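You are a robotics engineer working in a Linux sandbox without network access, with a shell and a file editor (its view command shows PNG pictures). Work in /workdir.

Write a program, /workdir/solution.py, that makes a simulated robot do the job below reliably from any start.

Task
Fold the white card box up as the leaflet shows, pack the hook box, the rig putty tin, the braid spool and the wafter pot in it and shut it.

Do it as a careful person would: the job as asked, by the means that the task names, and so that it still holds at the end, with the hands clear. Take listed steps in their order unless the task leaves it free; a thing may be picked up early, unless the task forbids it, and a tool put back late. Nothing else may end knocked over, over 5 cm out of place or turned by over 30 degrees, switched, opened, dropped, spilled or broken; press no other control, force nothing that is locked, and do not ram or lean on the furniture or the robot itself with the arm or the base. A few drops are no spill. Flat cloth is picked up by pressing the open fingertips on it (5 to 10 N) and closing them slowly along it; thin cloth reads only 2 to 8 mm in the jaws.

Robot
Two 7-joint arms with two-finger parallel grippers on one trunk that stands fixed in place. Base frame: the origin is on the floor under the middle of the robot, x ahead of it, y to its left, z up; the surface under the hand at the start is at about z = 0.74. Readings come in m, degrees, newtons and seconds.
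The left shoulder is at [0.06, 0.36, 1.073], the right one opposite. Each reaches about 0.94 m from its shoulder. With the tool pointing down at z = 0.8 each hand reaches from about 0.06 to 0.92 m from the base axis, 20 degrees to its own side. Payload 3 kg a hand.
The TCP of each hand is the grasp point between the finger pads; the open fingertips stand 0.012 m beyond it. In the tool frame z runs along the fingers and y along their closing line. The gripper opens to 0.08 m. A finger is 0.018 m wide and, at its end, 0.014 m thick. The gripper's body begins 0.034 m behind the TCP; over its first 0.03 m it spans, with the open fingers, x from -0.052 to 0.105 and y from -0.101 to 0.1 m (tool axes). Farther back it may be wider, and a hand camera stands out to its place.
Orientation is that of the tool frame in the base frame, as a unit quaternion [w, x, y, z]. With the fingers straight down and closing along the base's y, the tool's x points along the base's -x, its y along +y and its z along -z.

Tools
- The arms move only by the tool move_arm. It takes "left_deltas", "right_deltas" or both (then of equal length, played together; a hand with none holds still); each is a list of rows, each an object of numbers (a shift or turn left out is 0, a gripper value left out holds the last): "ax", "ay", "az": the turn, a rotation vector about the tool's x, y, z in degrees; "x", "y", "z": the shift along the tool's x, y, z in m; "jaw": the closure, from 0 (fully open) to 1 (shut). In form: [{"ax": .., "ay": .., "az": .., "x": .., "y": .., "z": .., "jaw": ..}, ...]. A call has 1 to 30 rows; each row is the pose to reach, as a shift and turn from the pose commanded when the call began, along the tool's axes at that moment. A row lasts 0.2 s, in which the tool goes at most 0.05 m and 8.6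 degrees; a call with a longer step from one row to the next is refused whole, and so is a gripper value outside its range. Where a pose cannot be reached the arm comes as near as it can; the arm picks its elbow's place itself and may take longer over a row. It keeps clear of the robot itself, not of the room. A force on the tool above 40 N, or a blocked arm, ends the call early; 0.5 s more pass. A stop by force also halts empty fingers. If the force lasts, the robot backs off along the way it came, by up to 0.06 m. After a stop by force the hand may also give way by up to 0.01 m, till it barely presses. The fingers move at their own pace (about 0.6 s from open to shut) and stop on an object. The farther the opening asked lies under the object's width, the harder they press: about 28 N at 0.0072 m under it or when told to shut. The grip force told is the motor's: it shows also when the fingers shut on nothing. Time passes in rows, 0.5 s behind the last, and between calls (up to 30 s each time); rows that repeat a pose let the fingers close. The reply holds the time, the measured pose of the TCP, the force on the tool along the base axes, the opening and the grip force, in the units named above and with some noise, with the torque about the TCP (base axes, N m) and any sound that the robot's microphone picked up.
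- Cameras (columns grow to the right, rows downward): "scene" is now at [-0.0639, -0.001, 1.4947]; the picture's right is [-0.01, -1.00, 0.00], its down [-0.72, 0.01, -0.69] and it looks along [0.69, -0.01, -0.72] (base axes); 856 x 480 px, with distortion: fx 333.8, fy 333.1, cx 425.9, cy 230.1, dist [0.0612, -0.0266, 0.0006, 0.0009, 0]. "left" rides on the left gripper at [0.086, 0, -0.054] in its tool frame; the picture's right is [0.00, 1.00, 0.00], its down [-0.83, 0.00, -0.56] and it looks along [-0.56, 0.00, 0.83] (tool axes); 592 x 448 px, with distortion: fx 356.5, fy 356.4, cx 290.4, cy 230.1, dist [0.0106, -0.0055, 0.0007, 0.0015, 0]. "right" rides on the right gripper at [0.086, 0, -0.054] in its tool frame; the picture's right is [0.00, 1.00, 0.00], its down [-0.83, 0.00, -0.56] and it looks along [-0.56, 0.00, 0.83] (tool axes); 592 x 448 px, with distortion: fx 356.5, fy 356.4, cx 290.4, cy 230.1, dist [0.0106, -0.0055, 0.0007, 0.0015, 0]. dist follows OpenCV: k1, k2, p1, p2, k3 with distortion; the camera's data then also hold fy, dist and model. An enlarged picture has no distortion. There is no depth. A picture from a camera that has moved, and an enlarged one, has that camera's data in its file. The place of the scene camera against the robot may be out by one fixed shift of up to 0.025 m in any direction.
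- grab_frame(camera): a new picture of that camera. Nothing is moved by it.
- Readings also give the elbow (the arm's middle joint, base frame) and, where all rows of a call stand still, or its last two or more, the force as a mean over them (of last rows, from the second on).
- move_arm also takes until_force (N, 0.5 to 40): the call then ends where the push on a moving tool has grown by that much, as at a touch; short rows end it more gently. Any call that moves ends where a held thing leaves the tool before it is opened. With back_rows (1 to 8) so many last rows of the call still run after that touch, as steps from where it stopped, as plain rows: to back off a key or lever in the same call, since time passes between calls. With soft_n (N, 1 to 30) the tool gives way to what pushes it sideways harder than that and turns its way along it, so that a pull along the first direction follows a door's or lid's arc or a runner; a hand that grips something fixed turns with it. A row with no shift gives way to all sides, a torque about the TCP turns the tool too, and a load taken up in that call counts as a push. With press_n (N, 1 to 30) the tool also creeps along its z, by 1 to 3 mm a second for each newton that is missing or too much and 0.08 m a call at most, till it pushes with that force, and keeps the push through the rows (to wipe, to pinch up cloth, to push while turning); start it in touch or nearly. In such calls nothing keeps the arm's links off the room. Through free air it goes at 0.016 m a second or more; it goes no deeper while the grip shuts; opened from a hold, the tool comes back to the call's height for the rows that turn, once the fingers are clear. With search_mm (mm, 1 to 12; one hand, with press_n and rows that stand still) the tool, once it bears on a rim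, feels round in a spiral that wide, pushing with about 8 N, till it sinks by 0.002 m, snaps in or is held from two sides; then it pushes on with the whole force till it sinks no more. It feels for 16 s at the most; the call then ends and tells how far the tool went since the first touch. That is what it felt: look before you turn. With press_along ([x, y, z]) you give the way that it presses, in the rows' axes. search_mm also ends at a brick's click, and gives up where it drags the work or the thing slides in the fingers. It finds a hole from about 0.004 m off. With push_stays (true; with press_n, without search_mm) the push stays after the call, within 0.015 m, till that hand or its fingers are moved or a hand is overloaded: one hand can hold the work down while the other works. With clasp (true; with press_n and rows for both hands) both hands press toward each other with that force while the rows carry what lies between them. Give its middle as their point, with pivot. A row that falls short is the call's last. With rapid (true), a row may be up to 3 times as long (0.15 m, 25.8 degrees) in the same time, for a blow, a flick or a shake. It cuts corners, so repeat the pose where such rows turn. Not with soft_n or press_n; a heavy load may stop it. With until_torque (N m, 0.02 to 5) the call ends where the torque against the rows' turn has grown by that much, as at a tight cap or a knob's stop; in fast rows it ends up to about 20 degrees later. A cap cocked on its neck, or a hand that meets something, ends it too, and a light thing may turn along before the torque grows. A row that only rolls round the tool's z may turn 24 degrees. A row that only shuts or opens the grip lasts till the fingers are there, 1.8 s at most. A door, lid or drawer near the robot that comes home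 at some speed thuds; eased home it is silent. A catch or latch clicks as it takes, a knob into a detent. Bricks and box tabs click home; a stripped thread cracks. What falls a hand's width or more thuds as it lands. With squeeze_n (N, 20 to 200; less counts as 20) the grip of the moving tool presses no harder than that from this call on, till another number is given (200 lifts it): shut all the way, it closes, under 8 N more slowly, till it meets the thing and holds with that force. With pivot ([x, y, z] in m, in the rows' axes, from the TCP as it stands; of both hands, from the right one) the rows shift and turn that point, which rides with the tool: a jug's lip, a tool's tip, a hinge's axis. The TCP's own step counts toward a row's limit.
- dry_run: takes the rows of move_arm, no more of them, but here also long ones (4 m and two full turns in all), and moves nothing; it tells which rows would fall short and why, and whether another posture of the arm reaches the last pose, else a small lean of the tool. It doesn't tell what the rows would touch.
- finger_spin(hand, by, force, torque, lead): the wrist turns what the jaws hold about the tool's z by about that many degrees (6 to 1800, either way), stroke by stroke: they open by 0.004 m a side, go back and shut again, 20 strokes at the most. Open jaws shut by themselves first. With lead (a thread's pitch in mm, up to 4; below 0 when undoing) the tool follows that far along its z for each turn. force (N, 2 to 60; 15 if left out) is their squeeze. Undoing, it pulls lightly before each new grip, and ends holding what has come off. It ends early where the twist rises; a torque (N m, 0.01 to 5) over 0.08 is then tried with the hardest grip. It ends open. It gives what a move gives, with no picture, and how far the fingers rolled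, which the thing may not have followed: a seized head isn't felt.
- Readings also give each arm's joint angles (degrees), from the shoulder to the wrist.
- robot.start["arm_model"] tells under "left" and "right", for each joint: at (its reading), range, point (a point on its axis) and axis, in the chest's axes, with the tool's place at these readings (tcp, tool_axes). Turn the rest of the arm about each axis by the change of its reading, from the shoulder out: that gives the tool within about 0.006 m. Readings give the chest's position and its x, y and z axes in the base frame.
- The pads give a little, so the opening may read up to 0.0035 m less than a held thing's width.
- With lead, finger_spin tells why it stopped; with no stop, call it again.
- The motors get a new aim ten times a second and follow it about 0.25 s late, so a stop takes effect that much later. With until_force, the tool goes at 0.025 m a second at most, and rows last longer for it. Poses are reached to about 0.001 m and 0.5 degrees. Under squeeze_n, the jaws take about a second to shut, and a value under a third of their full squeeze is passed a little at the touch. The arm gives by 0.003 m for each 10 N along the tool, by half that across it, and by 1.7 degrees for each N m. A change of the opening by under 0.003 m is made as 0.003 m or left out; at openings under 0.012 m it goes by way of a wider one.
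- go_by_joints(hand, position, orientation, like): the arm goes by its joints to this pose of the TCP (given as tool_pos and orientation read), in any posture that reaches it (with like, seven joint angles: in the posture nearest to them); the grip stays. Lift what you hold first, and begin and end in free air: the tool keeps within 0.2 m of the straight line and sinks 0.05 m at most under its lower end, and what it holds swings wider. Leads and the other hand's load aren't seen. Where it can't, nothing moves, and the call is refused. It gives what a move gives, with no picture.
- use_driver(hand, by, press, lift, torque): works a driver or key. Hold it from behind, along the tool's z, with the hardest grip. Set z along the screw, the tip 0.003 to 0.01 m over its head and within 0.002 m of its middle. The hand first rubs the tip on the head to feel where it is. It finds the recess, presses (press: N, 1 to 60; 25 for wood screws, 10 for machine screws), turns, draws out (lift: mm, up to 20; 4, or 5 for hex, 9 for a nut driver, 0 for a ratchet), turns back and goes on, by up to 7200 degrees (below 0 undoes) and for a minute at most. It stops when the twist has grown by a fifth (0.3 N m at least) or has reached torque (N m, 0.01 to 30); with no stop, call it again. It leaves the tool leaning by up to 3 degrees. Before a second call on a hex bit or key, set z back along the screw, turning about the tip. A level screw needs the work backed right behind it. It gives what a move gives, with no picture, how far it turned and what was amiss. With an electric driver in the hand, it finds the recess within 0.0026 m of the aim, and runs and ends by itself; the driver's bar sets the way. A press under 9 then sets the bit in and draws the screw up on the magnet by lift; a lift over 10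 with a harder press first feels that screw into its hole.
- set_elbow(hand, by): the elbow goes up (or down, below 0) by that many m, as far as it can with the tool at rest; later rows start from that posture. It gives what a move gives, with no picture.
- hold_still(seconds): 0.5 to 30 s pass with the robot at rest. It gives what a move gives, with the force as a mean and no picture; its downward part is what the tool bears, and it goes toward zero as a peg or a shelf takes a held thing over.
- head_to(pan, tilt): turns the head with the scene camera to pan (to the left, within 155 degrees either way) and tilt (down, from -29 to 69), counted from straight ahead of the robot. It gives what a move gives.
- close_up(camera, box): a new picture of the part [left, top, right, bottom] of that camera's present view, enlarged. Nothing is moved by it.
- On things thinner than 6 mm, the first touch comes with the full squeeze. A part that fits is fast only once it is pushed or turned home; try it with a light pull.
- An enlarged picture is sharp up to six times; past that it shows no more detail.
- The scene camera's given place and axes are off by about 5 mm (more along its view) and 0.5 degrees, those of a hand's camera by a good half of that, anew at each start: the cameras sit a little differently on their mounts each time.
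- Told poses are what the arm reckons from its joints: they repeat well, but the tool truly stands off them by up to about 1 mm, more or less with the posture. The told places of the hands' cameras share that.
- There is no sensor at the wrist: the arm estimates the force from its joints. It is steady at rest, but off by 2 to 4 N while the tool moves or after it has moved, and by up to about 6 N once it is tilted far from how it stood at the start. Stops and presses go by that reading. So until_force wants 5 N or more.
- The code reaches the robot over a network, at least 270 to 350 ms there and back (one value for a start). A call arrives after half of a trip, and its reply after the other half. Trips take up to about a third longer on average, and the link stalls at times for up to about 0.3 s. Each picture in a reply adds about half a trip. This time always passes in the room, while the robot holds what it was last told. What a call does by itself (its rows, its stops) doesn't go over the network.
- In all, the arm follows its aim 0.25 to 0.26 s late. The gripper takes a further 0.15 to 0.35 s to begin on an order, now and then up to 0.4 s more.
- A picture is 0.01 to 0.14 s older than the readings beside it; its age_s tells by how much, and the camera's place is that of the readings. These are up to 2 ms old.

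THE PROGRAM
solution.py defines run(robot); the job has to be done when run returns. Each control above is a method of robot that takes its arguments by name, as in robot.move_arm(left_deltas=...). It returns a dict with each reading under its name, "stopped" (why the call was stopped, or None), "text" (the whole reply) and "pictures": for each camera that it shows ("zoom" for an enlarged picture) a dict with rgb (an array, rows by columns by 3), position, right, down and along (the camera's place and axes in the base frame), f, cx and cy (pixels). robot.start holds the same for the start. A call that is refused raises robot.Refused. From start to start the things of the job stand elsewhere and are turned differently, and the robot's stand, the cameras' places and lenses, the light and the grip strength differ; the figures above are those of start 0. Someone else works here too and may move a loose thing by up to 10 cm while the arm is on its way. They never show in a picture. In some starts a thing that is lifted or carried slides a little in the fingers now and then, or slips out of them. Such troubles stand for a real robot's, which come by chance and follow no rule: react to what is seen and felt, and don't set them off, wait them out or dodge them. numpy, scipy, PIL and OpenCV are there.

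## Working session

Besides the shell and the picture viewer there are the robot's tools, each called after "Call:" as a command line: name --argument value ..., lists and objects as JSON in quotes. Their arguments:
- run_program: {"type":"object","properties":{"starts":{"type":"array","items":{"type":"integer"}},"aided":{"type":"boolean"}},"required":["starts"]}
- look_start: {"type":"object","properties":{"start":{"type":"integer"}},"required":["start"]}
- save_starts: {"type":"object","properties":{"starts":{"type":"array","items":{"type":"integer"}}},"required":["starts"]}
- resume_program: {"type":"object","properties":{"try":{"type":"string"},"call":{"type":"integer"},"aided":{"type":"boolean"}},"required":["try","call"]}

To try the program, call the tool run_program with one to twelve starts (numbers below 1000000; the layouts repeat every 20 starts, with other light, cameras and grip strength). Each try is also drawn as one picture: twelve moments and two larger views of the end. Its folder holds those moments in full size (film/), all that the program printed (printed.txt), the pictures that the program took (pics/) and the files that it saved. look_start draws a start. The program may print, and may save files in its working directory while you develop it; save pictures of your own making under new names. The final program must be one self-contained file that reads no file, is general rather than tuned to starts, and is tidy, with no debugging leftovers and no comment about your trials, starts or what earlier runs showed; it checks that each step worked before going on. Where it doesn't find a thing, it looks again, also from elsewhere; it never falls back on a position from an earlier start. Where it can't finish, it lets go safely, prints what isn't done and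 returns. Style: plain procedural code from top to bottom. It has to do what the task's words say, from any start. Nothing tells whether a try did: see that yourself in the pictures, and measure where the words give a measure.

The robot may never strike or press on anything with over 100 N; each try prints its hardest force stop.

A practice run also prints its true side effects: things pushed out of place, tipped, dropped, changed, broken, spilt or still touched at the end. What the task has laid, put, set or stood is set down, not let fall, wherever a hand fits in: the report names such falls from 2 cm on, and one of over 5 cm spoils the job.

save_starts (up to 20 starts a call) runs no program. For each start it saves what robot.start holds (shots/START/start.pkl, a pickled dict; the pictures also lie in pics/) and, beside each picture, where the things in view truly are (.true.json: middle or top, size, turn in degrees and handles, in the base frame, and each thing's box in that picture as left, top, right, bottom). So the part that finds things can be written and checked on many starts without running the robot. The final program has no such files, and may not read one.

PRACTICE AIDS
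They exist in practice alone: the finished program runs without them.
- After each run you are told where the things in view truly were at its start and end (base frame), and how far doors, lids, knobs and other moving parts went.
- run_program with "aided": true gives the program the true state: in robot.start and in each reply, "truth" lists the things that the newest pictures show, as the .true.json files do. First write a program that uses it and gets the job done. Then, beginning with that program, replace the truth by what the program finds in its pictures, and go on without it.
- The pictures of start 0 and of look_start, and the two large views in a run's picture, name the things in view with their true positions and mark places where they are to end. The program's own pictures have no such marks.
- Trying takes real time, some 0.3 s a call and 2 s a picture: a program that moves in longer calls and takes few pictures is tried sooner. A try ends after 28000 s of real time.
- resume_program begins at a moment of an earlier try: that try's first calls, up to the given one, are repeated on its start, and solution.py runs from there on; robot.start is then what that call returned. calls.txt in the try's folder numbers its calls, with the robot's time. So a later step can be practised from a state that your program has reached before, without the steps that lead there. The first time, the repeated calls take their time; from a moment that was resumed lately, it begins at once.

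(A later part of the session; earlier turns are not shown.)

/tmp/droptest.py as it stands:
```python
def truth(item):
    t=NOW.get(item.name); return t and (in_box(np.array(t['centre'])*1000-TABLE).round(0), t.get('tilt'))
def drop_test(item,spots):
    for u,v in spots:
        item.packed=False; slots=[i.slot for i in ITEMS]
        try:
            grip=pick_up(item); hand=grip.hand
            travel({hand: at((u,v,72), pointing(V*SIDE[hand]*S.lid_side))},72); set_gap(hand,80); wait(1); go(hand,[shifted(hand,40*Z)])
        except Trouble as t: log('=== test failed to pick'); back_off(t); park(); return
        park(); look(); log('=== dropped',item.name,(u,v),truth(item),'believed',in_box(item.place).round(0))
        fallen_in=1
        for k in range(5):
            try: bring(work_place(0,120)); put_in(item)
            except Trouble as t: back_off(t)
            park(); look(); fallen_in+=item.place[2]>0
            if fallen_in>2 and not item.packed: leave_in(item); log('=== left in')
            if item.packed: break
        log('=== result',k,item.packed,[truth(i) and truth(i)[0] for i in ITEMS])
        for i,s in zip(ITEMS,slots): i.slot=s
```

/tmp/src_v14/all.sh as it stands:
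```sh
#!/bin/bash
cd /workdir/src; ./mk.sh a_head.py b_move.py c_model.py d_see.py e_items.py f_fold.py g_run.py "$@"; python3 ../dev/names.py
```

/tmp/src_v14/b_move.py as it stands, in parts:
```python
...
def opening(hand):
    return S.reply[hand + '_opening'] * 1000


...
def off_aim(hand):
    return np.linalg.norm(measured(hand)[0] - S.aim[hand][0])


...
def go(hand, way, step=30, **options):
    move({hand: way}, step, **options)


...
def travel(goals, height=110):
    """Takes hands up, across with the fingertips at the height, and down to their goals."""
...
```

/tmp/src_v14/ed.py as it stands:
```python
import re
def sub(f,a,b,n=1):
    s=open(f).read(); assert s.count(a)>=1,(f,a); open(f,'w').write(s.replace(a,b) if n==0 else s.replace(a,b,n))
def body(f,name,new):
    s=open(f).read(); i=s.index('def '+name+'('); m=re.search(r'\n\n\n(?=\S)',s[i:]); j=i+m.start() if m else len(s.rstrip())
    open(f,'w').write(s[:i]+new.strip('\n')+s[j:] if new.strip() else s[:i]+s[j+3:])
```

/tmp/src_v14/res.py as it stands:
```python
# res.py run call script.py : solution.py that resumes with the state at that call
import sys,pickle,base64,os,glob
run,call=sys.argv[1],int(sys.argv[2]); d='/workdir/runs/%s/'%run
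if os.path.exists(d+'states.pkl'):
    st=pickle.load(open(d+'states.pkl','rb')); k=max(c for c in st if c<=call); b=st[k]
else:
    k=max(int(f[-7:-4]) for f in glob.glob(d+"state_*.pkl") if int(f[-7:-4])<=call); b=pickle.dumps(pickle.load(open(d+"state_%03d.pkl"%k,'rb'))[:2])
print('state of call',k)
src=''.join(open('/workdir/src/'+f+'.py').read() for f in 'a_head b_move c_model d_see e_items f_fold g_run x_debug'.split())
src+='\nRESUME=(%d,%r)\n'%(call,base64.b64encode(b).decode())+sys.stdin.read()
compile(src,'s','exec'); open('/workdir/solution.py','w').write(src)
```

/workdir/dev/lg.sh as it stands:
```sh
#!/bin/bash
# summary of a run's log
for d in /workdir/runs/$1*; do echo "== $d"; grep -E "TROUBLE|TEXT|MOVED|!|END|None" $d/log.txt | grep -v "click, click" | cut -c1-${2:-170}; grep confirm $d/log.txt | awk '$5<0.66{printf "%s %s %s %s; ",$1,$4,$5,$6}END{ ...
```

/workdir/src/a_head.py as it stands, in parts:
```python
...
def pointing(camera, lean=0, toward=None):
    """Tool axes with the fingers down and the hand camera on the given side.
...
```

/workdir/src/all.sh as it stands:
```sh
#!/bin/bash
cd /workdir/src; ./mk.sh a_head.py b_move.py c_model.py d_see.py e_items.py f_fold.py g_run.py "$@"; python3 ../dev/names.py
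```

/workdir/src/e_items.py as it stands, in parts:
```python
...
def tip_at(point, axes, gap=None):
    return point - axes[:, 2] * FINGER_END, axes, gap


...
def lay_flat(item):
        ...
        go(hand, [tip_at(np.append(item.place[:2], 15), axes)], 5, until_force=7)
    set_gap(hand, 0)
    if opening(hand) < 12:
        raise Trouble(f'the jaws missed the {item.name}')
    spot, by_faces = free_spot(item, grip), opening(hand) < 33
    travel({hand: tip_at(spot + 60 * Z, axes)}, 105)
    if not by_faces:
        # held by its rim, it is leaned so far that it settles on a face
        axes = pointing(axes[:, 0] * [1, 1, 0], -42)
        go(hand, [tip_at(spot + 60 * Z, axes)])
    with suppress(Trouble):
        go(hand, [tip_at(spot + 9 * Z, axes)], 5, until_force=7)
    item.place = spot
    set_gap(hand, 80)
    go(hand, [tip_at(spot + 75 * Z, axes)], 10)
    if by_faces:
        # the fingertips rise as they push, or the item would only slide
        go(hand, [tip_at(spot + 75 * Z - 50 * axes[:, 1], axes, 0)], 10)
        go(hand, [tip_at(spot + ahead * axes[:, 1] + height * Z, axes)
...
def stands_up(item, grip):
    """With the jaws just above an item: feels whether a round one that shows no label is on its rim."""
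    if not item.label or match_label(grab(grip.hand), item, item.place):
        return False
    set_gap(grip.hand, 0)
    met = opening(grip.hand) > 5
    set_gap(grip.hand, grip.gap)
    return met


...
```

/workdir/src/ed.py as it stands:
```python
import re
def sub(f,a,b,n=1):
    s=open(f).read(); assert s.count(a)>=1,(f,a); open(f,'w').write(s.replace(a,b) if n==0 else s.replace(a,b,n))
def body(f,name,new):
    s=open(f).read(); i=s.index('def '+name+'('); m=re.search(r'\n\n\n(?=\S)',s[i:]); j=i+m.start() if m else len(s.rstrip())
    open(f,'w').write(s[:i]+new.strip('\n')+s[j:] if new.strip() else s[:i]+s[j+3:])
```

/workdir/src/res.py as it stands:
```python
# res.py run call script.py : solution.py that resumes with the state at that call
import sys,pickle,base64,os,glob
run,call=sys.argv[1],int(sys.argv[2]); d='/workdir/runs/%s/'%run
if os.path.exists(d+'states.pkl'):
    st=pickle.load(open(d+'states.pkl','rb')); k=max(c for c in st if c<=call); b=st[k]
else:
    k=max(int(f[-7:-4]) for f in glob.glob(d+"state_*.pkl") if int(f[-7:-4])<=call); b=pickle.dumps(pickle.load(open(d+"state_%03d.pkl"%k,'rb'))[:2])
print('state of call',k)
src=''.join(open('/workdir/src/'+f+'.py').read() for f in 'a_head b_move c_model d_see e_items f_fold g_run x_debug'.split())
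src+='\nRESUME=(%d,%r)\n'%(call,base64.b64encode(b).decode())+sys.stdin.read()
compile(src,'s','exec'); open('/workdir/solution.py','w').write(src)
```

```bash
cd /workdir; bash dev/lg.sh 101 170 | tail -70; grep -n "===" runs/101_start114/printed.txt runs/101_start114/*.txt 2>/dev/null | head -20
```

```text
== /workdir/runs/101_start114
[362] MOVED wafter pot [ -33. -284.   65.] in move_arm ['travel', 'drop_test', 'main']
[363] MOVED wafter pot [ -6.   2. -44.] in move_arm ['set_gap', 'drop_test', 'main']
[372] item stays_put left wafter pot None err ([0.536, 0.037, 0.774], 'dz 18', '')
[400] MOVED wafter pot [ -7. 111.  62.] in move_arm ['travel', 'drop_test', 'main']
[401] MOVED wafter pot [-15.  -6. -34.] in move_arm ['set_gap', 'drop_test', 'main']
[410] item stays_put left wafter pot None err ([0.557, 0.065, 0.784], 'dz 28', '')
[410] item stays_put left wafter pot None err ([0.557, 0.065, 0.784], 'dz 28', '')
[417] item hunt scene wafter pot None err ([0.557, 0.065, 0.784], 'dz 28', '')
[417] item hunt scene wafter pot None err ([0.557, 0.065, 0.784], 'dz 28', '')
[419] item hunt left wafter pot None err ([0.557, 0.065, 0.784], 'dz 28', '')
[419] item hunt left wafter pot None err ([0.557, 0.065, 0.784], 'dz 28', '')
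[421] item hunt left wafter pot None err ([0.557, 0.065, 0.784], 'dz 28', '')
[421] item hunt left wafter pot None err ([0.557, 0.065, 0.784], 'dz 28', '')
[423] item hunt left wafter pot None err ([0.557, 0.065, 0.784], 'dz 28', '')
[423] item hunt left wafter pot None err ([0.557, 0.065, 0.784], 'dz 28', '')
[425] item hunt left wafter pot None err ([0.557, 0.065, 0.784], 'dz 28', '')
[425] item hunt left wafter pot None err ([0.557, 0.065, 0.784], 'dz 28', '')
[429] item hunt right wafter pot None err ([0.557, 0.065, 0.784], 'dz 28', '')
[429] item hunt right wafter pot None err ([0.557, 0.065, 0.784], 'dz 28', '')
[431] item hunt right wafter pot None err ([0.557, 0.065, 0.784], 'dz 28', '')
[431] item hunt right wafter pot None err ([0.557, 0.065, 0.784], 'dz 28', '')
[433] item hunt right wafter pot None err ([0.557, 0.065, 0.784], 'dz 28', '')
[433] item hunt right wafter pot None err ([0.557, 0.065, 0.784], 'dz 28', '')
[435] item hunt right wafter pot None err ([0.557, 0.065, 0.784], 'dz 28', '')
[442] item stays_put left wafter pot None err ([0.557, 0.065, 0.784], 'dz 10', '')
[442] item stays_put left wafter pot None err ([0.557, 0.065, 0.784], 'dz 28', '')
[449] item hunt scene wafter pot None err ([0.557, 0.065, 0.784], 'dz 28', '')
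[452] item stays_put left wafter pot None err ([0.557, 0.065, 0.784], 'dz 10', '')
[452] item stays_put left wafter pot None err ([0.557, 0.065, 0.784], 'dz 28', '')
[459] item hunt scene wafter pot None err ([0.557, 0.065, 0.784], 'dz 28', '')
[462] item stays_put left wafter pot None err ([0.557, 0.065, 0.784], 'dz 10', '')
[462] item stays_put left wafter pot None err ([0.557, 0.065, 0.784], 'dz 28', '')
[469] item hunt scene wafter pot None err ([0.557, 0.065, 0.784], 'dz 28', '')
[480] TEXT stopped in row 19 (left hand): the force on the tool changed by as much as was asked; the commanded pose now l
[485] TEXT stopped in row 11 (left hand): the force on the tool changed by as much as was asked; the commanded pose now l
[487] TROUBLE the wafter pot did not lie flat
[489] TEXT left hand out of reach, approached as far as the arm can: row 4 (row 4: the arm is stretched; short by 0.01 m 
[490] TEXT left hand out of reach, approached as far as the arm can: row 5 (row 5: the arm is stretched; short by 0.022 m
[491] TEXT left hand out of reach, approached as far as the arm can: row 2 (row 2: the arm is stretched; short by 0.023 m
[540] TEXT left hand out of reach, approached as far as the arm can: row 6 (row 6: the arm is stretched; short by 0.002 m
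[541] TEXT left hand out of reach, approached as far as the arm can: row 5 (row 5: the arm is stretched; short by 0.005 m
[543] TEXT left hand out of reach, approached as far as the arm can: row 1 (row 1: the arm is stretched; short by 0.007 m
[543] TROUBLE the left hand fell short of its aim
[545] TEXT left hand out of reach, approached as far as the arm can: row 2 (row 2: the arm is stretched; short by 0.011 m
[546] TEXT left hand out of reach, approached as far as the arm can: row 5 (row 5: the arm is stretched; short by 0.012 m
[547] TEXT left hand out of reach, approached as far as the arm can: row 1 (row 1: the arm is stretched; short by 0.01 m 
[584] MOVED wafter pot [52.  6. 57.] in move_arm ['travel', 'drop_test', 'main']
[585] MOVED wafter pot [-55.   0. -57.] in move_arm ['set_gap', 'drop_test', 'main']
[610] END cpu 14


runs/101_start114/log.txt:12:[369] === dropped wafter pot (0, -38) (array([  6., -39.,  34.]), 0) believed [ -7. -40.   3.]
runs/101_start114/log.txt:31:[391] === result 0 True [array([37., 40., 12.]), array([ 36., -39.,  12.]), array([-36., -38.,  12.]), array([-35.,  38.,  16.])]
runs/101_start114/log.txt:44:[407] === dropped wafter pot (-30, -74) (array([-15., -66.,  44.]), 73) believed [-24. -38.   3.]
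runs/101_start114/log.txt:140:[575] === result 2 True [array([37., 41., 12.]), array([ 36., -38.,  12.]), array([-43., -33.,  12.]), array([-36.,  44.,  16.])]
runs/101_start114/log.txt:153:[591] === dropped wafter pot (-88, 30) (array([-34.,  36.,  16.]), 0) believed [-34.  35.   3.]
runs/101_start114/log.txt:170:[610] === result 0 True [array([37., 41., 12.]), array([ 36., -38.,  12.]), array([-43., -33.,  12.]), array([-36.,  40.,  16.])]
```

```bash
cd /workdir; sed -n 85,140p runs/101_start114/log.txt | cut -c1-220; sed -n '475,492p;530,548p' runs/101_start114/calls.txt | cut -c1-150
```

```text
[487] TROUBLE the wafter pot did not lie flat
[488]   set_gap<back_off F [-220. -141.   75.] F[1. 2. 2.] o80  
[489] TEXT left hand out of reach, approached as far as the arm can: row 4 (row 4: the arm is stretched; short by 0.01 m 
[489]   back_off<back_off F [-218. -121.   97.] F[-1.  1. -3.] o80  
[490] TEXT left hand out of reach, approached as far as the arm can: row 5 (row 5: the arm is stretched; short by 0.022 m
[491] TEXT left hand out of reach, approached as far as the arm can: row 2 (row 2: the arm is stretched; short by 0.023 m
[498] LOOK t=1168 [542.4  -1.3 -89.8] err [-0.6  0.7  0.2] sup 0.93 back=31 flap=63 be+=86 w+=93 be-=86 w-=96
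[501] item stays_put left wafter pot (array([776.3, 139.5,   0. ]), 0) err (array([ 1.3, -3.5]), 'dz 12', '')
[504] item stays_put left wafter pot (array([774.4, 139.1,   0. ]), 0) err (array([-0.6, -3.9]), 'dz 12', '')
[505]   pick_up<put_in F [-233. -139.   34.] F[-1.  0. -1.] o80  
[506] item stays_put left wafter pot (array([774.3, 138.3,   0. ]), 0) err (array([-0.7, -4.7]), 'dz 12', '')
[508]   set_gap<stands_up F [-234. -139.   38.] F[-0.  3.  5.] o44  
[509]   set_gap<stands_up F [-234. -139.   38.] F[ 0.  2. -1.] o80  
[512] item stays_put left wafter pot (array([777.7, 142.6,   0. ]), 0) err (array([-0.3, -2.4]), 'dz 13', '')
[513]   pick_up<put_in F [-236. -143.   34.] F[-1.  1. -1.] o80  
[514] item stays_put left wafter pot (array([777.8, 141.2,   0. ]), 0) err (array([-0.2, -3.8]), 'dz 13', '')
[516]   set_gap<stands_up F [-236. -143.   37.] F[-0.  1.  4.] o44  
[517]   set_gap<stands_up F [-237. -143.   37.] F[-0.  1. -2.] o80  
[520] item stays_put left wafter pot (array([777.6, 143.4,   0. ]), 0) err (array([-0.4, -2.6]), 'dz 12', '')
[521]   pick_up<put_in F [-236. -144.   34.] F[-0.  1. -2.] o80  
[522] item stays_put left wafter pot (array([778. , 142.2,   0. ]), 0) err (array([ 0. , -3.8]), 'dz 12', '')
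[524]   set_gap<stands_up F [-236. -144.   37.] F[-0.  1.  4.] o44  
[525]   set_gap<stands_up F [-235. -144.   34.] F[ 0.  3. -0.] o80  
[536]   lay_flat<pick_up F [-234. -155.   15.] F[-1.  2.  1.] o80  
[537]   set_gap<lay_flat F [-235. -155.   15.] F[ 1.  0. -0.] o48  
[540] TEXT left hand out of reach, approached as far as the arm can: row 6 (row 6: the arm is stretched; short by 0.002 m
[540]   lay_flat<pick_up F [-218. -156.   60.] F[ 2. -0. -0.] o48  
[541] TEXT left hand out of reach, approached as far as the arm can: row 5 (row 5: the arm is stretched; short by 0.005 m
[541]   lay_flat<pick_up F [-218. -154.   43.] F[ 1.  1. -0.] o48  
[542]   set_gap<lay_flat F [-218. -155.   42.] F[ 0. -0.  0.] o80  
[543] TEXT left hand out of reach, approached as far as the arm can: row 1 (row 1: the arm is stretched; short by 0.007 m
[543]   lay_flat<pick_up F [-218. -154.   43.] F[1. 2. 0.] o80  
[543] TROUBLE the left hand fell short of its aim
[544]   set_gap<back_off F [-218. -155.   44.] F[3. 3. 1.] o80  
[545] TEXT left hand out of reach, approached as far as the arm can: row 2 (row 2: the arm is stretched; short by 0.011 m
[545]   back_off<back_off F [-216. -150.   52.] F[ 1. -1.  1.] o80  
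[546] TEXT left hand out of reach, approached as far as the arm can: row 5 (row 5: the arm is stretched; short by 0.012 m
[547] TEXT left hand out of reach, approached as far as the arm can: row 1 (row 1: the arm is stretched; short by 0.01 m 
[554] LOOK t=1288 [542.5  -1.2 -89.8] err [-0.5  0.8  0.2] sup 0.93 back=31 flap=63 be+=86 w+=93 be-=86 w-=96
[557] item stays_put left wafter pot (array([770.3, 112.3,   0. ]), 0) err (array([-0.7,  2.3]), 'dz 0', '')
[558]   pick_up<put_in F [-228. -112.   34.] F[ 2.  2. -0.] o80  
[559] item stays_put left wafter pot (array([769.9, 112.2,   0. ]), 0) err (array([-1.1,  2.2]), 'dz 0', '')
[561]   set_gap<stands_up F [-228. -113.   34.] F[ 2.  2. -0.] o0  
[562]   set_gap<stands_up F [-228. -113.   34.] F[ 2.  2. -0.] o80  
[563]   pick_up<put_in F [-228. -113.    7.] F[0. 2. 1.] o80  
[564]   set_gap<pick_up F [-228. -113.    8.] F[0. 2. 0.] o50  
[566] confirm left 113 0.67 put_in
[566] item put_in left wafter pot (array([578. , -34.7,  65. ]), 0) err (array([-1. ,  7.3]), 'dz 0', '')
[567]   set_down<put_in F [-35.  40.  25.] F[ 1.  2. -1.] o50  
[568]   set_down<put_in F [-36.  41.  11.] F[ 1.  2. -0.] o50  
[569]   set_gap<set_down F [-36.  41.  11.] F[ 1.  2. -0.] o57  
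[570]   set_down<put_in F [-36.  40.  80.] F[-2.  1. -0.] o57  
[571] item set_down left wafter pot (array([577.8, -42.9,   3. ]), 0) err (array([-1.2,  2.1]), 'dz 0', '')
[571] item set_down left wafter pot (array([577.8, -42.9,   3. ]), 0) err (array([-1.2,  2.1]), 'dz 0', '')
[575] LOOK t=1331 [542.4  -1.2 -89.8] err [-0.6  0.8  0.2] sup 0.93 back=31 flap=63 be+=86 w+=93 be-=86 w-=96
[575] === result 2 True [array([37., 41., 12.]), array([ 36., -38.,  12.]), array([-43., -33.,  12.]), array([-36.,  44.,  16.])]
475 1115.5 s grab_frame
476 1119.9 s move_arm
477 1120.9 s go_by_joints
478 1123.7 s move_arm
479 1127.5 s move_arm
480 1132.1 s move_arm
481 1134.3 s move_arm
482 1137.0 s move_arm
483 1138.8 s move_arm
484 1140.9 s move_arm
485 1143.9 s move_arm
486 1146.0 s move_arm
487 1148.1 s move_arm
488 1149.9 s move_arm
489 1151.8 s move_arm
490 1154.5 s move_arm
491 1156.0 s move_arm
492 1160.8 s go_by_joints
530 1239.7 s move_arm
531 1240.0 s grab_frame
532 1244.4 s move_arm
533 1245.4 s go_by_joints
534 1248.5 s move_arm
535 1253.0 s move_arm
536 1256.5 s move_arm
537 1258.9 s move_arm
538 1260.7 s move_arm
539 1262.5 s move_arm
540 1264.7 s move_arm
541 1266.7 s move_arm
542 1269.0 s move_arm
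543 1270.0 s move_arm
544 1271.8 s move_arm
545 1273.0 s move_arm
546 1275.2 s move_arm
547 1276.7 s move_arm
548 1281.3 s go_by_joints
```

View /workdir/runs/101_start114/film.png

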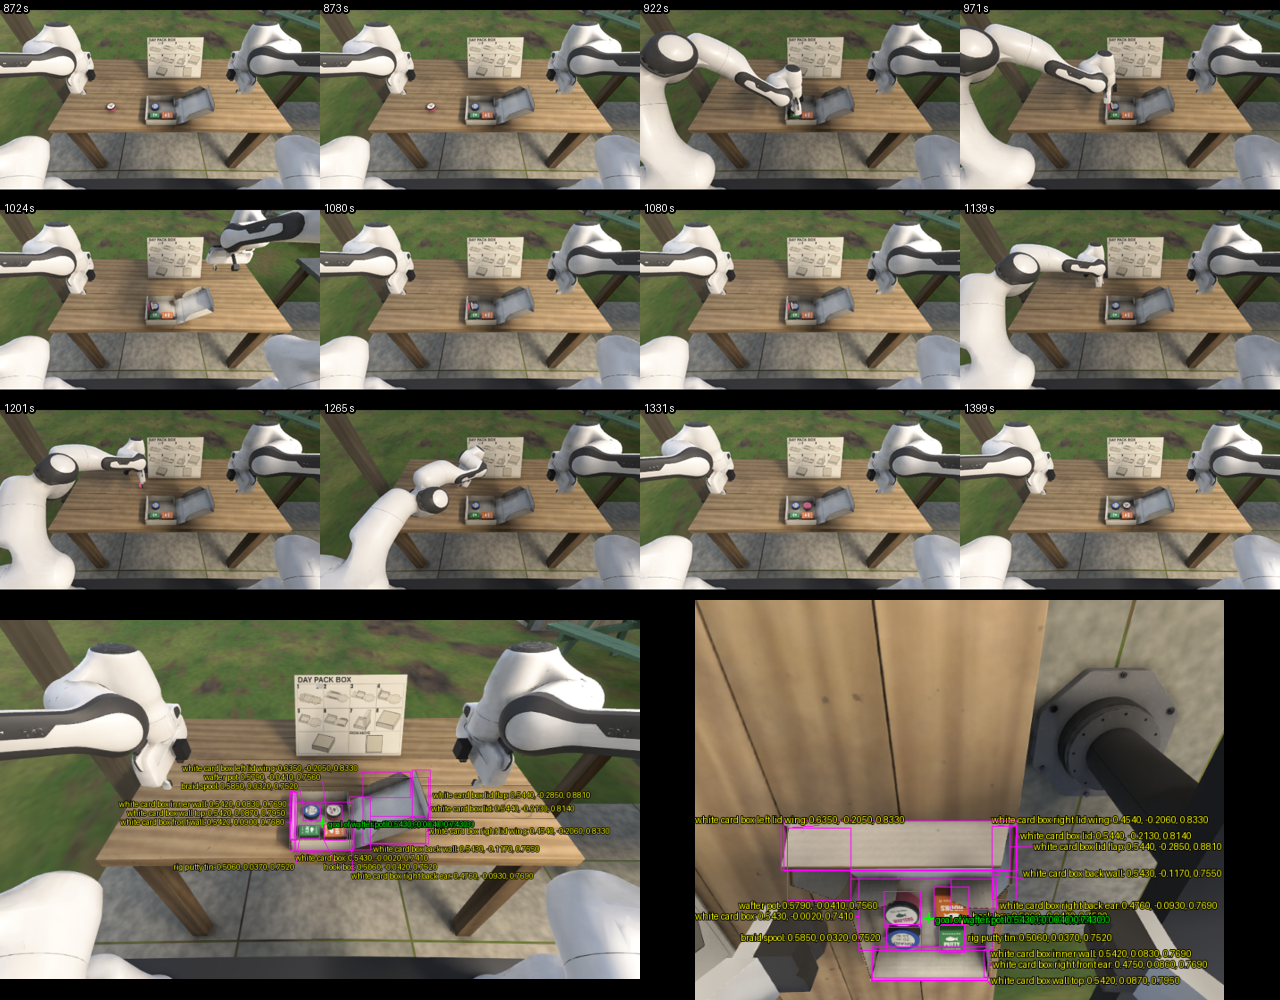

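```bash
cd /workdir/src; cat > /tmp/e2.py <<'E'
from ed import *
sub('e_items.py','''        axes = pointing(axes[:, 0] * [1, 1, 0], -42)
        go(hand, [tip_at(spot + 60 * Z, axes)])
''','''        axes = pointing(U, -42)
        travel({hand: tip_at(spot + 60 * Z, axes)}, 60)
''',1)
E
PYTHONPATH=. python3 /tmp/e2.py && (cat /tmp/droptest.py; echo "def main(): look(); drop_test(ITEMS[3],[(0,-38),(-30,-74)])") | python3 res.py 084_start114 351
```

```text
state of call 351
```

Call:
resume_program --try "084_start114" --call 351 --aided true

```text
start 114: the program ran to its end; ended at 1032 s after 82 calls; force stops 0; side effects: none; picture: runs/102_start114/film.png
truly, at the start (base frame, m): white card box middle [0.675, 0.026, 0.741], turned -166.0 degrees; hook box middle [0.733, -0.436, 0.749], turned -46.0 degrees; white card box inside top [0.675, 0.024, 0.743], turned -166.0 degrees; rig putty tin middle [0.613, -0.476, 0.749], turned 104.0 degrees; braid spool middle [0.757, 0.359, 0.749], turned 12.0 degrees; wafter pot middle [0.572, 0.282, 0.753], turned 105.0 degrees; white card box right lid wing middle [0.621, -0.229, 0.741], turned to 0.0 degrees (shut 90.0, open 0.0); white card box inner wall middle [0.633, 0.198, 0.741], turned to -0.0 degrees (shut 90.0, open 0.0); white card box wall top middle [0.64, 0.17, 0.741], turned to -0.0 degrees (shut 90.0, open 0.0); white card box lid flap middle [0.756, -0.304, 0.741], turned to 0.0 degrees (shut 90.0, open 0.0); white card box lid middle [0.73, -0.199, 0.741], turned to 0.0 degrees (shut 90.0, open 0.0); white card box front wall middle [0.647, 0.141, 0.741], turned to -0.0 degrees (shut 90.0, open 0.0); white card box right back ear middle [0.584, -0.118, 0.741], turned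 to 0.0 degrees (shut 90.0, open 0.0); white card box right front ear middle [0.528, 0.111, 0.741], turned to -0.0 degrees (shut 90.0, open 0.0); white card box back wall middle [0.703, -0.089, 0.741], turned to -0.0 degrees (shut 90.0, open 0.0); white card box left front ear middle [0.766, 0.169, 0.741], turned to -0.0 degrees (shut 90.0, open 0.0)
truly, at the end (base frame, m): white card box middle [0.543, -0.002, 0.741], turned -180.0 degrees; hook box middle [0.506, -0.042, 0.752], turned 0.0 degrees; white card box inside top [0.543, -0.004, 0.743], turned -180.0 degrees; rig putty tin middle [0.506, 0.037, 0.752], turned -180.0 degrees; braid spool middle [0.578, 0.04, 0.752], turned -4.0 degrees; wafter pot middle [0.579, -0.043, 0.756], turned -57.0 degrees; white card box lid flap middle [0.544, -0.285, 0.882], turned to 62.8 degrees (shut 90.0, open 0.0); white card box right lid wing middle [0.453, -0.206, 0.833], turned to 94.7 degrees (shut 90.0, open 0.0); white card box lid middle [0.544, -0.213, 0.814], turned to 1.7 degrees (shut 90.0, open 0.0); white card box left lid wing middle [0.634, -0.205, 0.833], turned to 93.9 degrees (shut 90.0, open 0.0); white card box wall top middle [0.543, 0.086, 0.795], turned to 81.6 degrees (shut 90.0, open 0.0); white card box back wall middle [0.543, -0.117, 0.755], turned to 30.2 degrees (shut 90.0, open 0.0); white card box right back ear middle [0.475, -0.093, 0.769], turned to 85.9 degrees (shut 90.0, open 0.0); white card box front wall middle [0.543, 0.089, 0.768], turned to 89.5 degrees (shut 90.0, open 0.0); white card box right front ear middle [0.475, 0.086, 0.769], turned to 89.6 degrees (shut 90.0, open 0.0); white card box inner wall middle [0.543, 0.082, 0.769], turned to 97.5 degrees (shut 90.0,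 open 0.0)
truly, parts that move: white card box right lid wing turns from 90 (shut) to 0 (open) degrees: 0 at the start, 0 to 94.7 on the way, 94.7 at the end; white card box inner wall turns from 90 (shut) to 0 (open) degrees: -0 at the start, -0 to 97.5 on the way, 97.5 at the end; white card box wall top turns from 90 (shut) to 0 (open) degrees: -0 at the start, -0 to 81.6 on the way, 81.6 at the end; white card box lid flap turns from 90 (shut) to 0 (open) degrees: 0 at the start, 0 to 62.8 on the way, 62.8 at the end; white card box lid turns from 90 (shut) to 0 (open) degrees: 0 at the start, 0 to 1.8 on the way, 1.7 at the end; white card box front wall turns from 90 (shut) to 0 (open) degrees: -0 at the start, -0 to 89.5 on the way, 89.5 at the end; white card box right back ear turns from 90 (shut) to 0 (open) degrees: 0 at the start, 0 to 85.9 on the way, 85.9 at the end; white card box right front ear turns from 90 (shut) to 0 (open) degrees: -0 at the start, -0 to 89.6 on the way, 89.6 at the end
```

```bash
cd /workdir/src; grep -n "===" ../runs/102_start114/log.txt; echo "def main():
    look(); pack_items()" | python3 res.py 101_start114 498
```

```text
12:[369] === dropped wafter pot (0, -38) (array([ 14., -42.,  34.]), 0) believed [ -0. -43.   3.]
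31:[393] === result 0 True [array([37., 40., 12.]), array([ 36., -39.,  12.]), array([-35., -37.,  12.]), array([-36.,  39.,  16.])]
44:[409] === dropped wafter pot (-30, -74) (array([-30., -27.,  34.]), 180) believed [-38. -28.   3.]
65:[433] === result 0 True [array([37., 40., 12.]), array([ 36., -39.,  12.]), array([-36., -41.,  12.]), array([-36.,  42.,  16.])]
state of call 498
```

Call:
resume_program --try "101_start114" --call 498 --aided true

```text
start 114: the program ran to its end; ended at 1424 s after 113 calls; force stops 0; side effects: none; picture: runs/103_start114/film.png
truly, at the start (base frame, m): white card box middle [0.675, 0.026, 0.741], turned -166.0 degrees; hook box middle [0.733, -0.436, 0.749], turned -46.0 degrees; white card box inside top [0.675, 0.024, 0.743], turned -166.0 degrees; rig putty tin middle [0.613, -0.476, 0.749], turned 104.0 degrees; braid spool middle [0.757, 0.359, 0.749], turned 12.0 degrees; wafter pot middle [0.572, 0.282, 0.753], turned 105.0 degrees; white card box right lid wing middle [0.621, -0.229, 0.741], turned to 0.0 degrees (shut 90.0, open 0.0); white card box inner wall middle [0.633, 0.198, 0.741], turned to -0.0 degrees (shut 90.0, open 0.0); white card box wall top middle [0.64, 0.17, 0.741], turned to -0.0 degrees (shut 90.0, open 0.0); white card box lid flap middle [0.756, -0.304, 0.741], turned to 0.0 degrees (shut 90.0, open 0.0); white card box lid middle [0.73, -0.199, 0.741], turned to 0.0 degrees (shut 90.0, open 0.0); white card box front wall middle [0.647, 0.141, 0.741], turned to -0.0 degrees (shut 90.0, open 0.0); white card box right back ear middle [0.584, -0.118, 0.741], turned to 0.0 degrees (shut 90.0, open 0.0); white card box right front ear middle [0.528, 0.111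, 0.741], turned to -0.0 degrees (shut 90.0, open 0.0); white card box back wall middle [0.703, -0.089, 0.741], turned to -0.0 degrees (shut 90.0, open 0.0); white card box left front ear middle [0.766, 0.169, 0.741], turned to -0.0 degrees (shut 90.0, open 0.0)
truly, at the end (base frame, m): white card box middle [0.543, -0.002, 0.741], turned -180.0 degrees; hook box middle [0.506, -0.041, 0.752], turned 0.0 degrees; white card box inside top [0.543, -0.004, 0.743], turned -180.0 degrees; rig putty tin middle [0.501, 0.321, 0.749], turned 89.0 degrees; braid spool middle [0.578, 0.036, 0.752], turned -49.0 degrees; wafter pot middle [0.58, -0.036, 0.769], turned -2.0 degrees; white card box lid flap middle [0.544, -0.285, 0.881], turned to 62.8 degrees (shut 90.0, open 0.0); white card box right lid wing middle [0.454, -0.206, 0.833], turned to 94.7 degrees (shut 90.0, open 0.0); white card box lid middle [0.544, -0.213, 0.814], turned to 1.7 degrees (shut 90.0, open 0.0); white card box left lid wing middle [0.635, -0.205, 0.833], turned to 93.9 degrees (shut 90.0, open 0.0); white card box wall top middle [0.542, 0.087, 0.795], turned to 81.6 degrees (shut 90.0, open 0.0); white card box back wall middle [0.543, -0.117, 0.755], turned to 30.1 degrees (shut 90.0, open 0.0); white card box right back ear middle [0.476, -0.093, 0.769], turned to 85.8 degrees (shut 90.0, open 0.0); white card box front wall middle [0.542, 0.09, 0.768], turned to 89.5 degrees (shut 90.0, open 0.0); white card box right front ear middle [0.475, 0.086, 0.769], turned to 89.6 degrees (shut 90.0, open 0.0); white card box inner wall middle [0.542, 0.083, 0.769], turned to 97.5 degrees (shut 90.0, open 0.0)
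truly, parts that move: white card box right lid wing turns from 90 (shut) to 0 (open) degrees: 0 at the start, 0 to 94.7 on the way, 94.7 at the end; white card box inner wall turns from 90 (shut) to 0 (open) degrees: -0 at the start, -0 to 97.5 on the way, 97.5 at the end; white card box wall top turns from 90 (shut) to 0 (open) degrees: -0 at the start, -0 to 81.6 on the way, 81.6 at the end; white card box lid flap turns from 90 (shut) to 0 (open) degrees: 0 at the start, 0 to 62.8 on the way, 62.8 at the end; white card box lid turns from 90 (shut) to 0 (open) degrees: 0 at the start, 0 to 1.8 on the way, 1.7 at the end; white card box front wall turns from 90 (shut) to 0 (open) degrees: -0 at the start, -0 to 89.5 on the way, 89.5 at the end; white card box right back ear turns from 90 (shut) to 0 (open) degrees: 0 at the start, 0 to 85.9 on the way, 85.8 at the end; white card box right front ear turns from 90 (shut) to 0 (open) degrees: -0 at the start, -0 to 89.6 on the way, 89.6 at the end
Backing off: the rig putty tin did not lie flat
```

```bash
cd /workdir; grep -n "wafter\|stands_up\|TROUBLE\|LOOK" runs/103_start114/log.txt | cut -c1-200 | tail -40
```

```text
1:[500] LOOK t=1167 [542.5  -1.2 -89.8] err [-0.5  0.8  0.2] sup 0.93 back=31 flap=63 be+=86 w+=93 be-=86 w-=96
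17:[518] LOOK t=1208 [542.4  -1.3 -89.8] err [-0.6  0.7  0.2] sup 0.93 back=31 flap=63 be+=86 w+=93 be-=86 w-=96
43:[562] TROUBLE the rig putty tin did not lie flat
46:[568] LOOK t=1338 [542.3  -1.2 -89.8] err [-0.7  0.8  0.2] sup 0.93 back=31 flap=63 be+=86 w+=93 be-=86 w-=96
62:[587] LOOK t=1374 [542.3  -1.2 -89.8] err [-0.7  0.8  0.2] sup 0.93 back=31 flap=63 be+=86 w+=93 be-=86 w-=96
63:[590] item stays_put left wafter pot (array([776.3, 139.1,   0. ]), 0) err (array([ 1.3, -3.9]), 'dz 12', '')
64:[593] item stays_put left wafter pot (array([774.6, 140. ,   0. ]), 0) err (array([-0.4, -3. ]), 'dz 12', '')
66:[595] item stays_put left wafter pot (array([774.7, 138.6,   0. ]), 0) err (array([-0.3, -4.4]), 'dz 12', '')
67:[597]   set_gap<stands_up F [-236. -139.   51.] F[ 2.  2. 25.] o0  
68:[598]   set_gap<stands_up F [-237. -138.   52.] F[ 1.  2. -2.] o80  
72:[602] item put_in left wafter pot (array([578.1, -30.3,  65. ]), 0) err (array([-1.9, -1.3]), 'dz 12', '')
77:[607] item set_down left wafter pot (array([579. , -39.2,   3. ]), 0) err (array([-1. , -3.2]), 'dz 13', '')
78:[607] item set_down left wafter pot (array([579. , -39.2,   3. ]), 0) err (array([-1. , -3.2]), 'dz 13', '')
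79:[611] LOOK t=1423 [542.2  -1.2 -89.8] err [-0.8  0.8  0.2] sup 0.94 back=31 flap=63 be+=86 w+=93 be-=86 w-=96
```

```bash
cd /workdir/src; cat > /tmp/e3.py <<'E'
from ed import *
sub('e_items.py','''    met = opening(grip.hand) > 5
''','''    met = opening(grip.hand) > 5 or off_aim(grip.hand) > 4  # the jaws close on it or ride up over it
''',1)
E
PYTHONPATH=. python3 /tmp/e3.py; echo "def main():
    look(); everything=list(ITEMS)
    item=ITEMS[3]
    for k in range(5):
        try: bring(work_place(0,120)); put_in(item)
        except Trouble as t: back_off(t)
        park(); look()
        if item.packed: break
    shut_box()" | python3 res.py 101_start114 498
```

```text
state of call 498
```

Call:
resume_program --try "101_start114" --call 498 --aided true

```text
start 114: the program ran to its end; ended at 1397 s after 100 calls; force stops 0; side effects: none; picture: runs/104_start114/film.png
truly, at the start (base frame, m): white card box middle [0.675, 0.026, 0.741], turned -166.0 degrees; hook box middle [0.733, -0.436, 0.749], turned -46.0 degrees; white card box inside top [0.675, 0.024, 0.743], turned -166.0 degrees; rig putty tin middle [0.613, -0.476, 0.749], turned 104.0 degrees; braid spool middle [0.757, 0.359, 0.749], turned 12.0 degrees; wafter pot middle [0.572, 0.282, 0.753], turned 105.0 degrees; white card box right lid wing middle [0.621, -0.229, 0.741], turned to 0.0 degrees (shut 90.0, open 0.0); white card box inner wall middle [0.633, 0.198, 0.741], turned to -0.0 degrees (shut 90.0, open 0.0); white card box wall top middle [0.64, 0.17, 0.741], turned to -0.0 degrees (shut 90.0, open 0.0); white card box lid flap middle [0.756, -0.304, 0.741], turned to 0.0 degrees (shut 90.0, open 0.0); white card box lid middle [0.73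, -0.199, 0.741], turned to 0.0 degrees (shut 90.0, open 0.0); white card box front wall middle [0.647, 0.141, 0.741], turned to -0.0 degrees (shut 90.0, open 0.0); white card box right back ear middle [0.584, -0.118, 0.741], turned to 0.0 degrees (shut 90.0, open 0.0); white card box right front ear middle [0.528, 0.111, 0.741], turned to -0.0 degrees (shut 90.0, open 0.0); white card box back wall middle [0.703, -0.089, 0.741], turned to -0.0 degrees (shut 90.0, open 0.0); white card box left front ear middle [0.766, 0.169, 0.741], turned to -0.0 degrees (shut 90.0, open 0.0)
truly, at the end (base frame, m): white card box middle [0.542, 0.007, 0.741], turned -180.0 degrees; hook box middle [0.505, -0.034, 0.752], turned 0.0 degrees; rig putty tin middle [0.505, 0.045, 0.752], turned -180.0 degrees; braid spool middle [0.585, 0.041, 0.752], turned -3.0 degrees; wafter pot middle [0.578, -0.034, 0.756], turned 175.0 degrees; white card box wall top middle [0.542, 0.095, 0.795], turned to 81.6 degrees (shut 90.0, open 0.0); white card box front wall middle [0.542, 0.098, 0.768], turned to 89.5 degrees (shut 90.0, open 0.0); white card box inner wall middle [0.542, 0.091, 0.769], turned to 97.5 degrees (shut 90.0, open 0.0); white card box back wall middle [0.543, -0.086, 0.768], turned to 87.7 degrees (shut 90.0, open 0.0); white card box lid flap middle [0.542, 0.087, 0.767], turned to 85.9 degrees (shut 90.0, open 0.0); white card box right back ear middle [0.475, -0.082, 0.768], turned to 89.7 degrees (shut 90.0, open 0.0); white card box left back ear middle [0.61, -0.082, 0.768], turned to 89.5 degrees (shut 90.0, open 0.0); white card box lid middle [0.542, -0.001, 0.792], turned to 93.9 degrees (shut 90.0, open 0.0); white card box right side middle [0.446, 0.006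, 0.768], turned to 89.6 degrees (shut 90.0, open 0.0); white card box right lid wing middle [0.452, 0.002, 0.771], turned to 94.0 degrees (shut 90.0, open 0.0)
truly, parts that move: white card box right lid wing turns from 90 (shut) to 0 (open) degrees: 0 at the start, 0 to 94.7 on the way, 94 at the end; white card box inner wall turns from 90 (shut) to 0 (open) degrees: -0 at the start, -0 to 97.5 on the way, 97.5 at the end; white card box wall top turns from 90 (shut) to 0 (open) degrees: -0 at the start, -0 to 81.6 on the way, 81.6 at the end; white card box lid flap turns from 90 (shut) to 0 (open) degrees: 0 at the start, 0 to 99.4 on the way, 85.9 at the end; white card box lid turns from 90 (shut) to 0 (open) degrees: 0 at the start, 0 to 94 on the way, 93.9 at the end; white card box front wall turns from 90 (shut) to 0 (open) degrees: -0 at the start, -0 to 89.5 on the way, 89.5 at the end; white card box right back ear turns from 90 (shut) to 0 (open) degrees: 0 at the start, 0 to 90 on the way, 89.7 at the end; white card box right front ear turns from 90 (shut) to 0 (open) degrees: -0 at the start, -0 to 89.6 on the way, 89.6 at the end
Backing off: the wafter pot did not lie flat
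```

```bash
cd /workdir/src; ./all.sh; rm -rf /tmp/src_v15; cp -r /workdir/src /tmp/src_v15; cd ..; wc solution.py; grep -n "truth\|open(\|pickle\|log(" solution.py; python3 -m pyflakes solution.py 2>&1 | head; awk 'length>121' solution.py | head; md5sum solution.py
```

```text
unused ['__doc__', 'run']
 1458  8521 65638 solution.py
319:    log = np.log(cv2.GaussianBlur(rgb, (0, 0), 0.7) + 10)
python3.13: No module named pyflakes
8e09bdb356002e5f7c37f348efb244ef  solution.py
```

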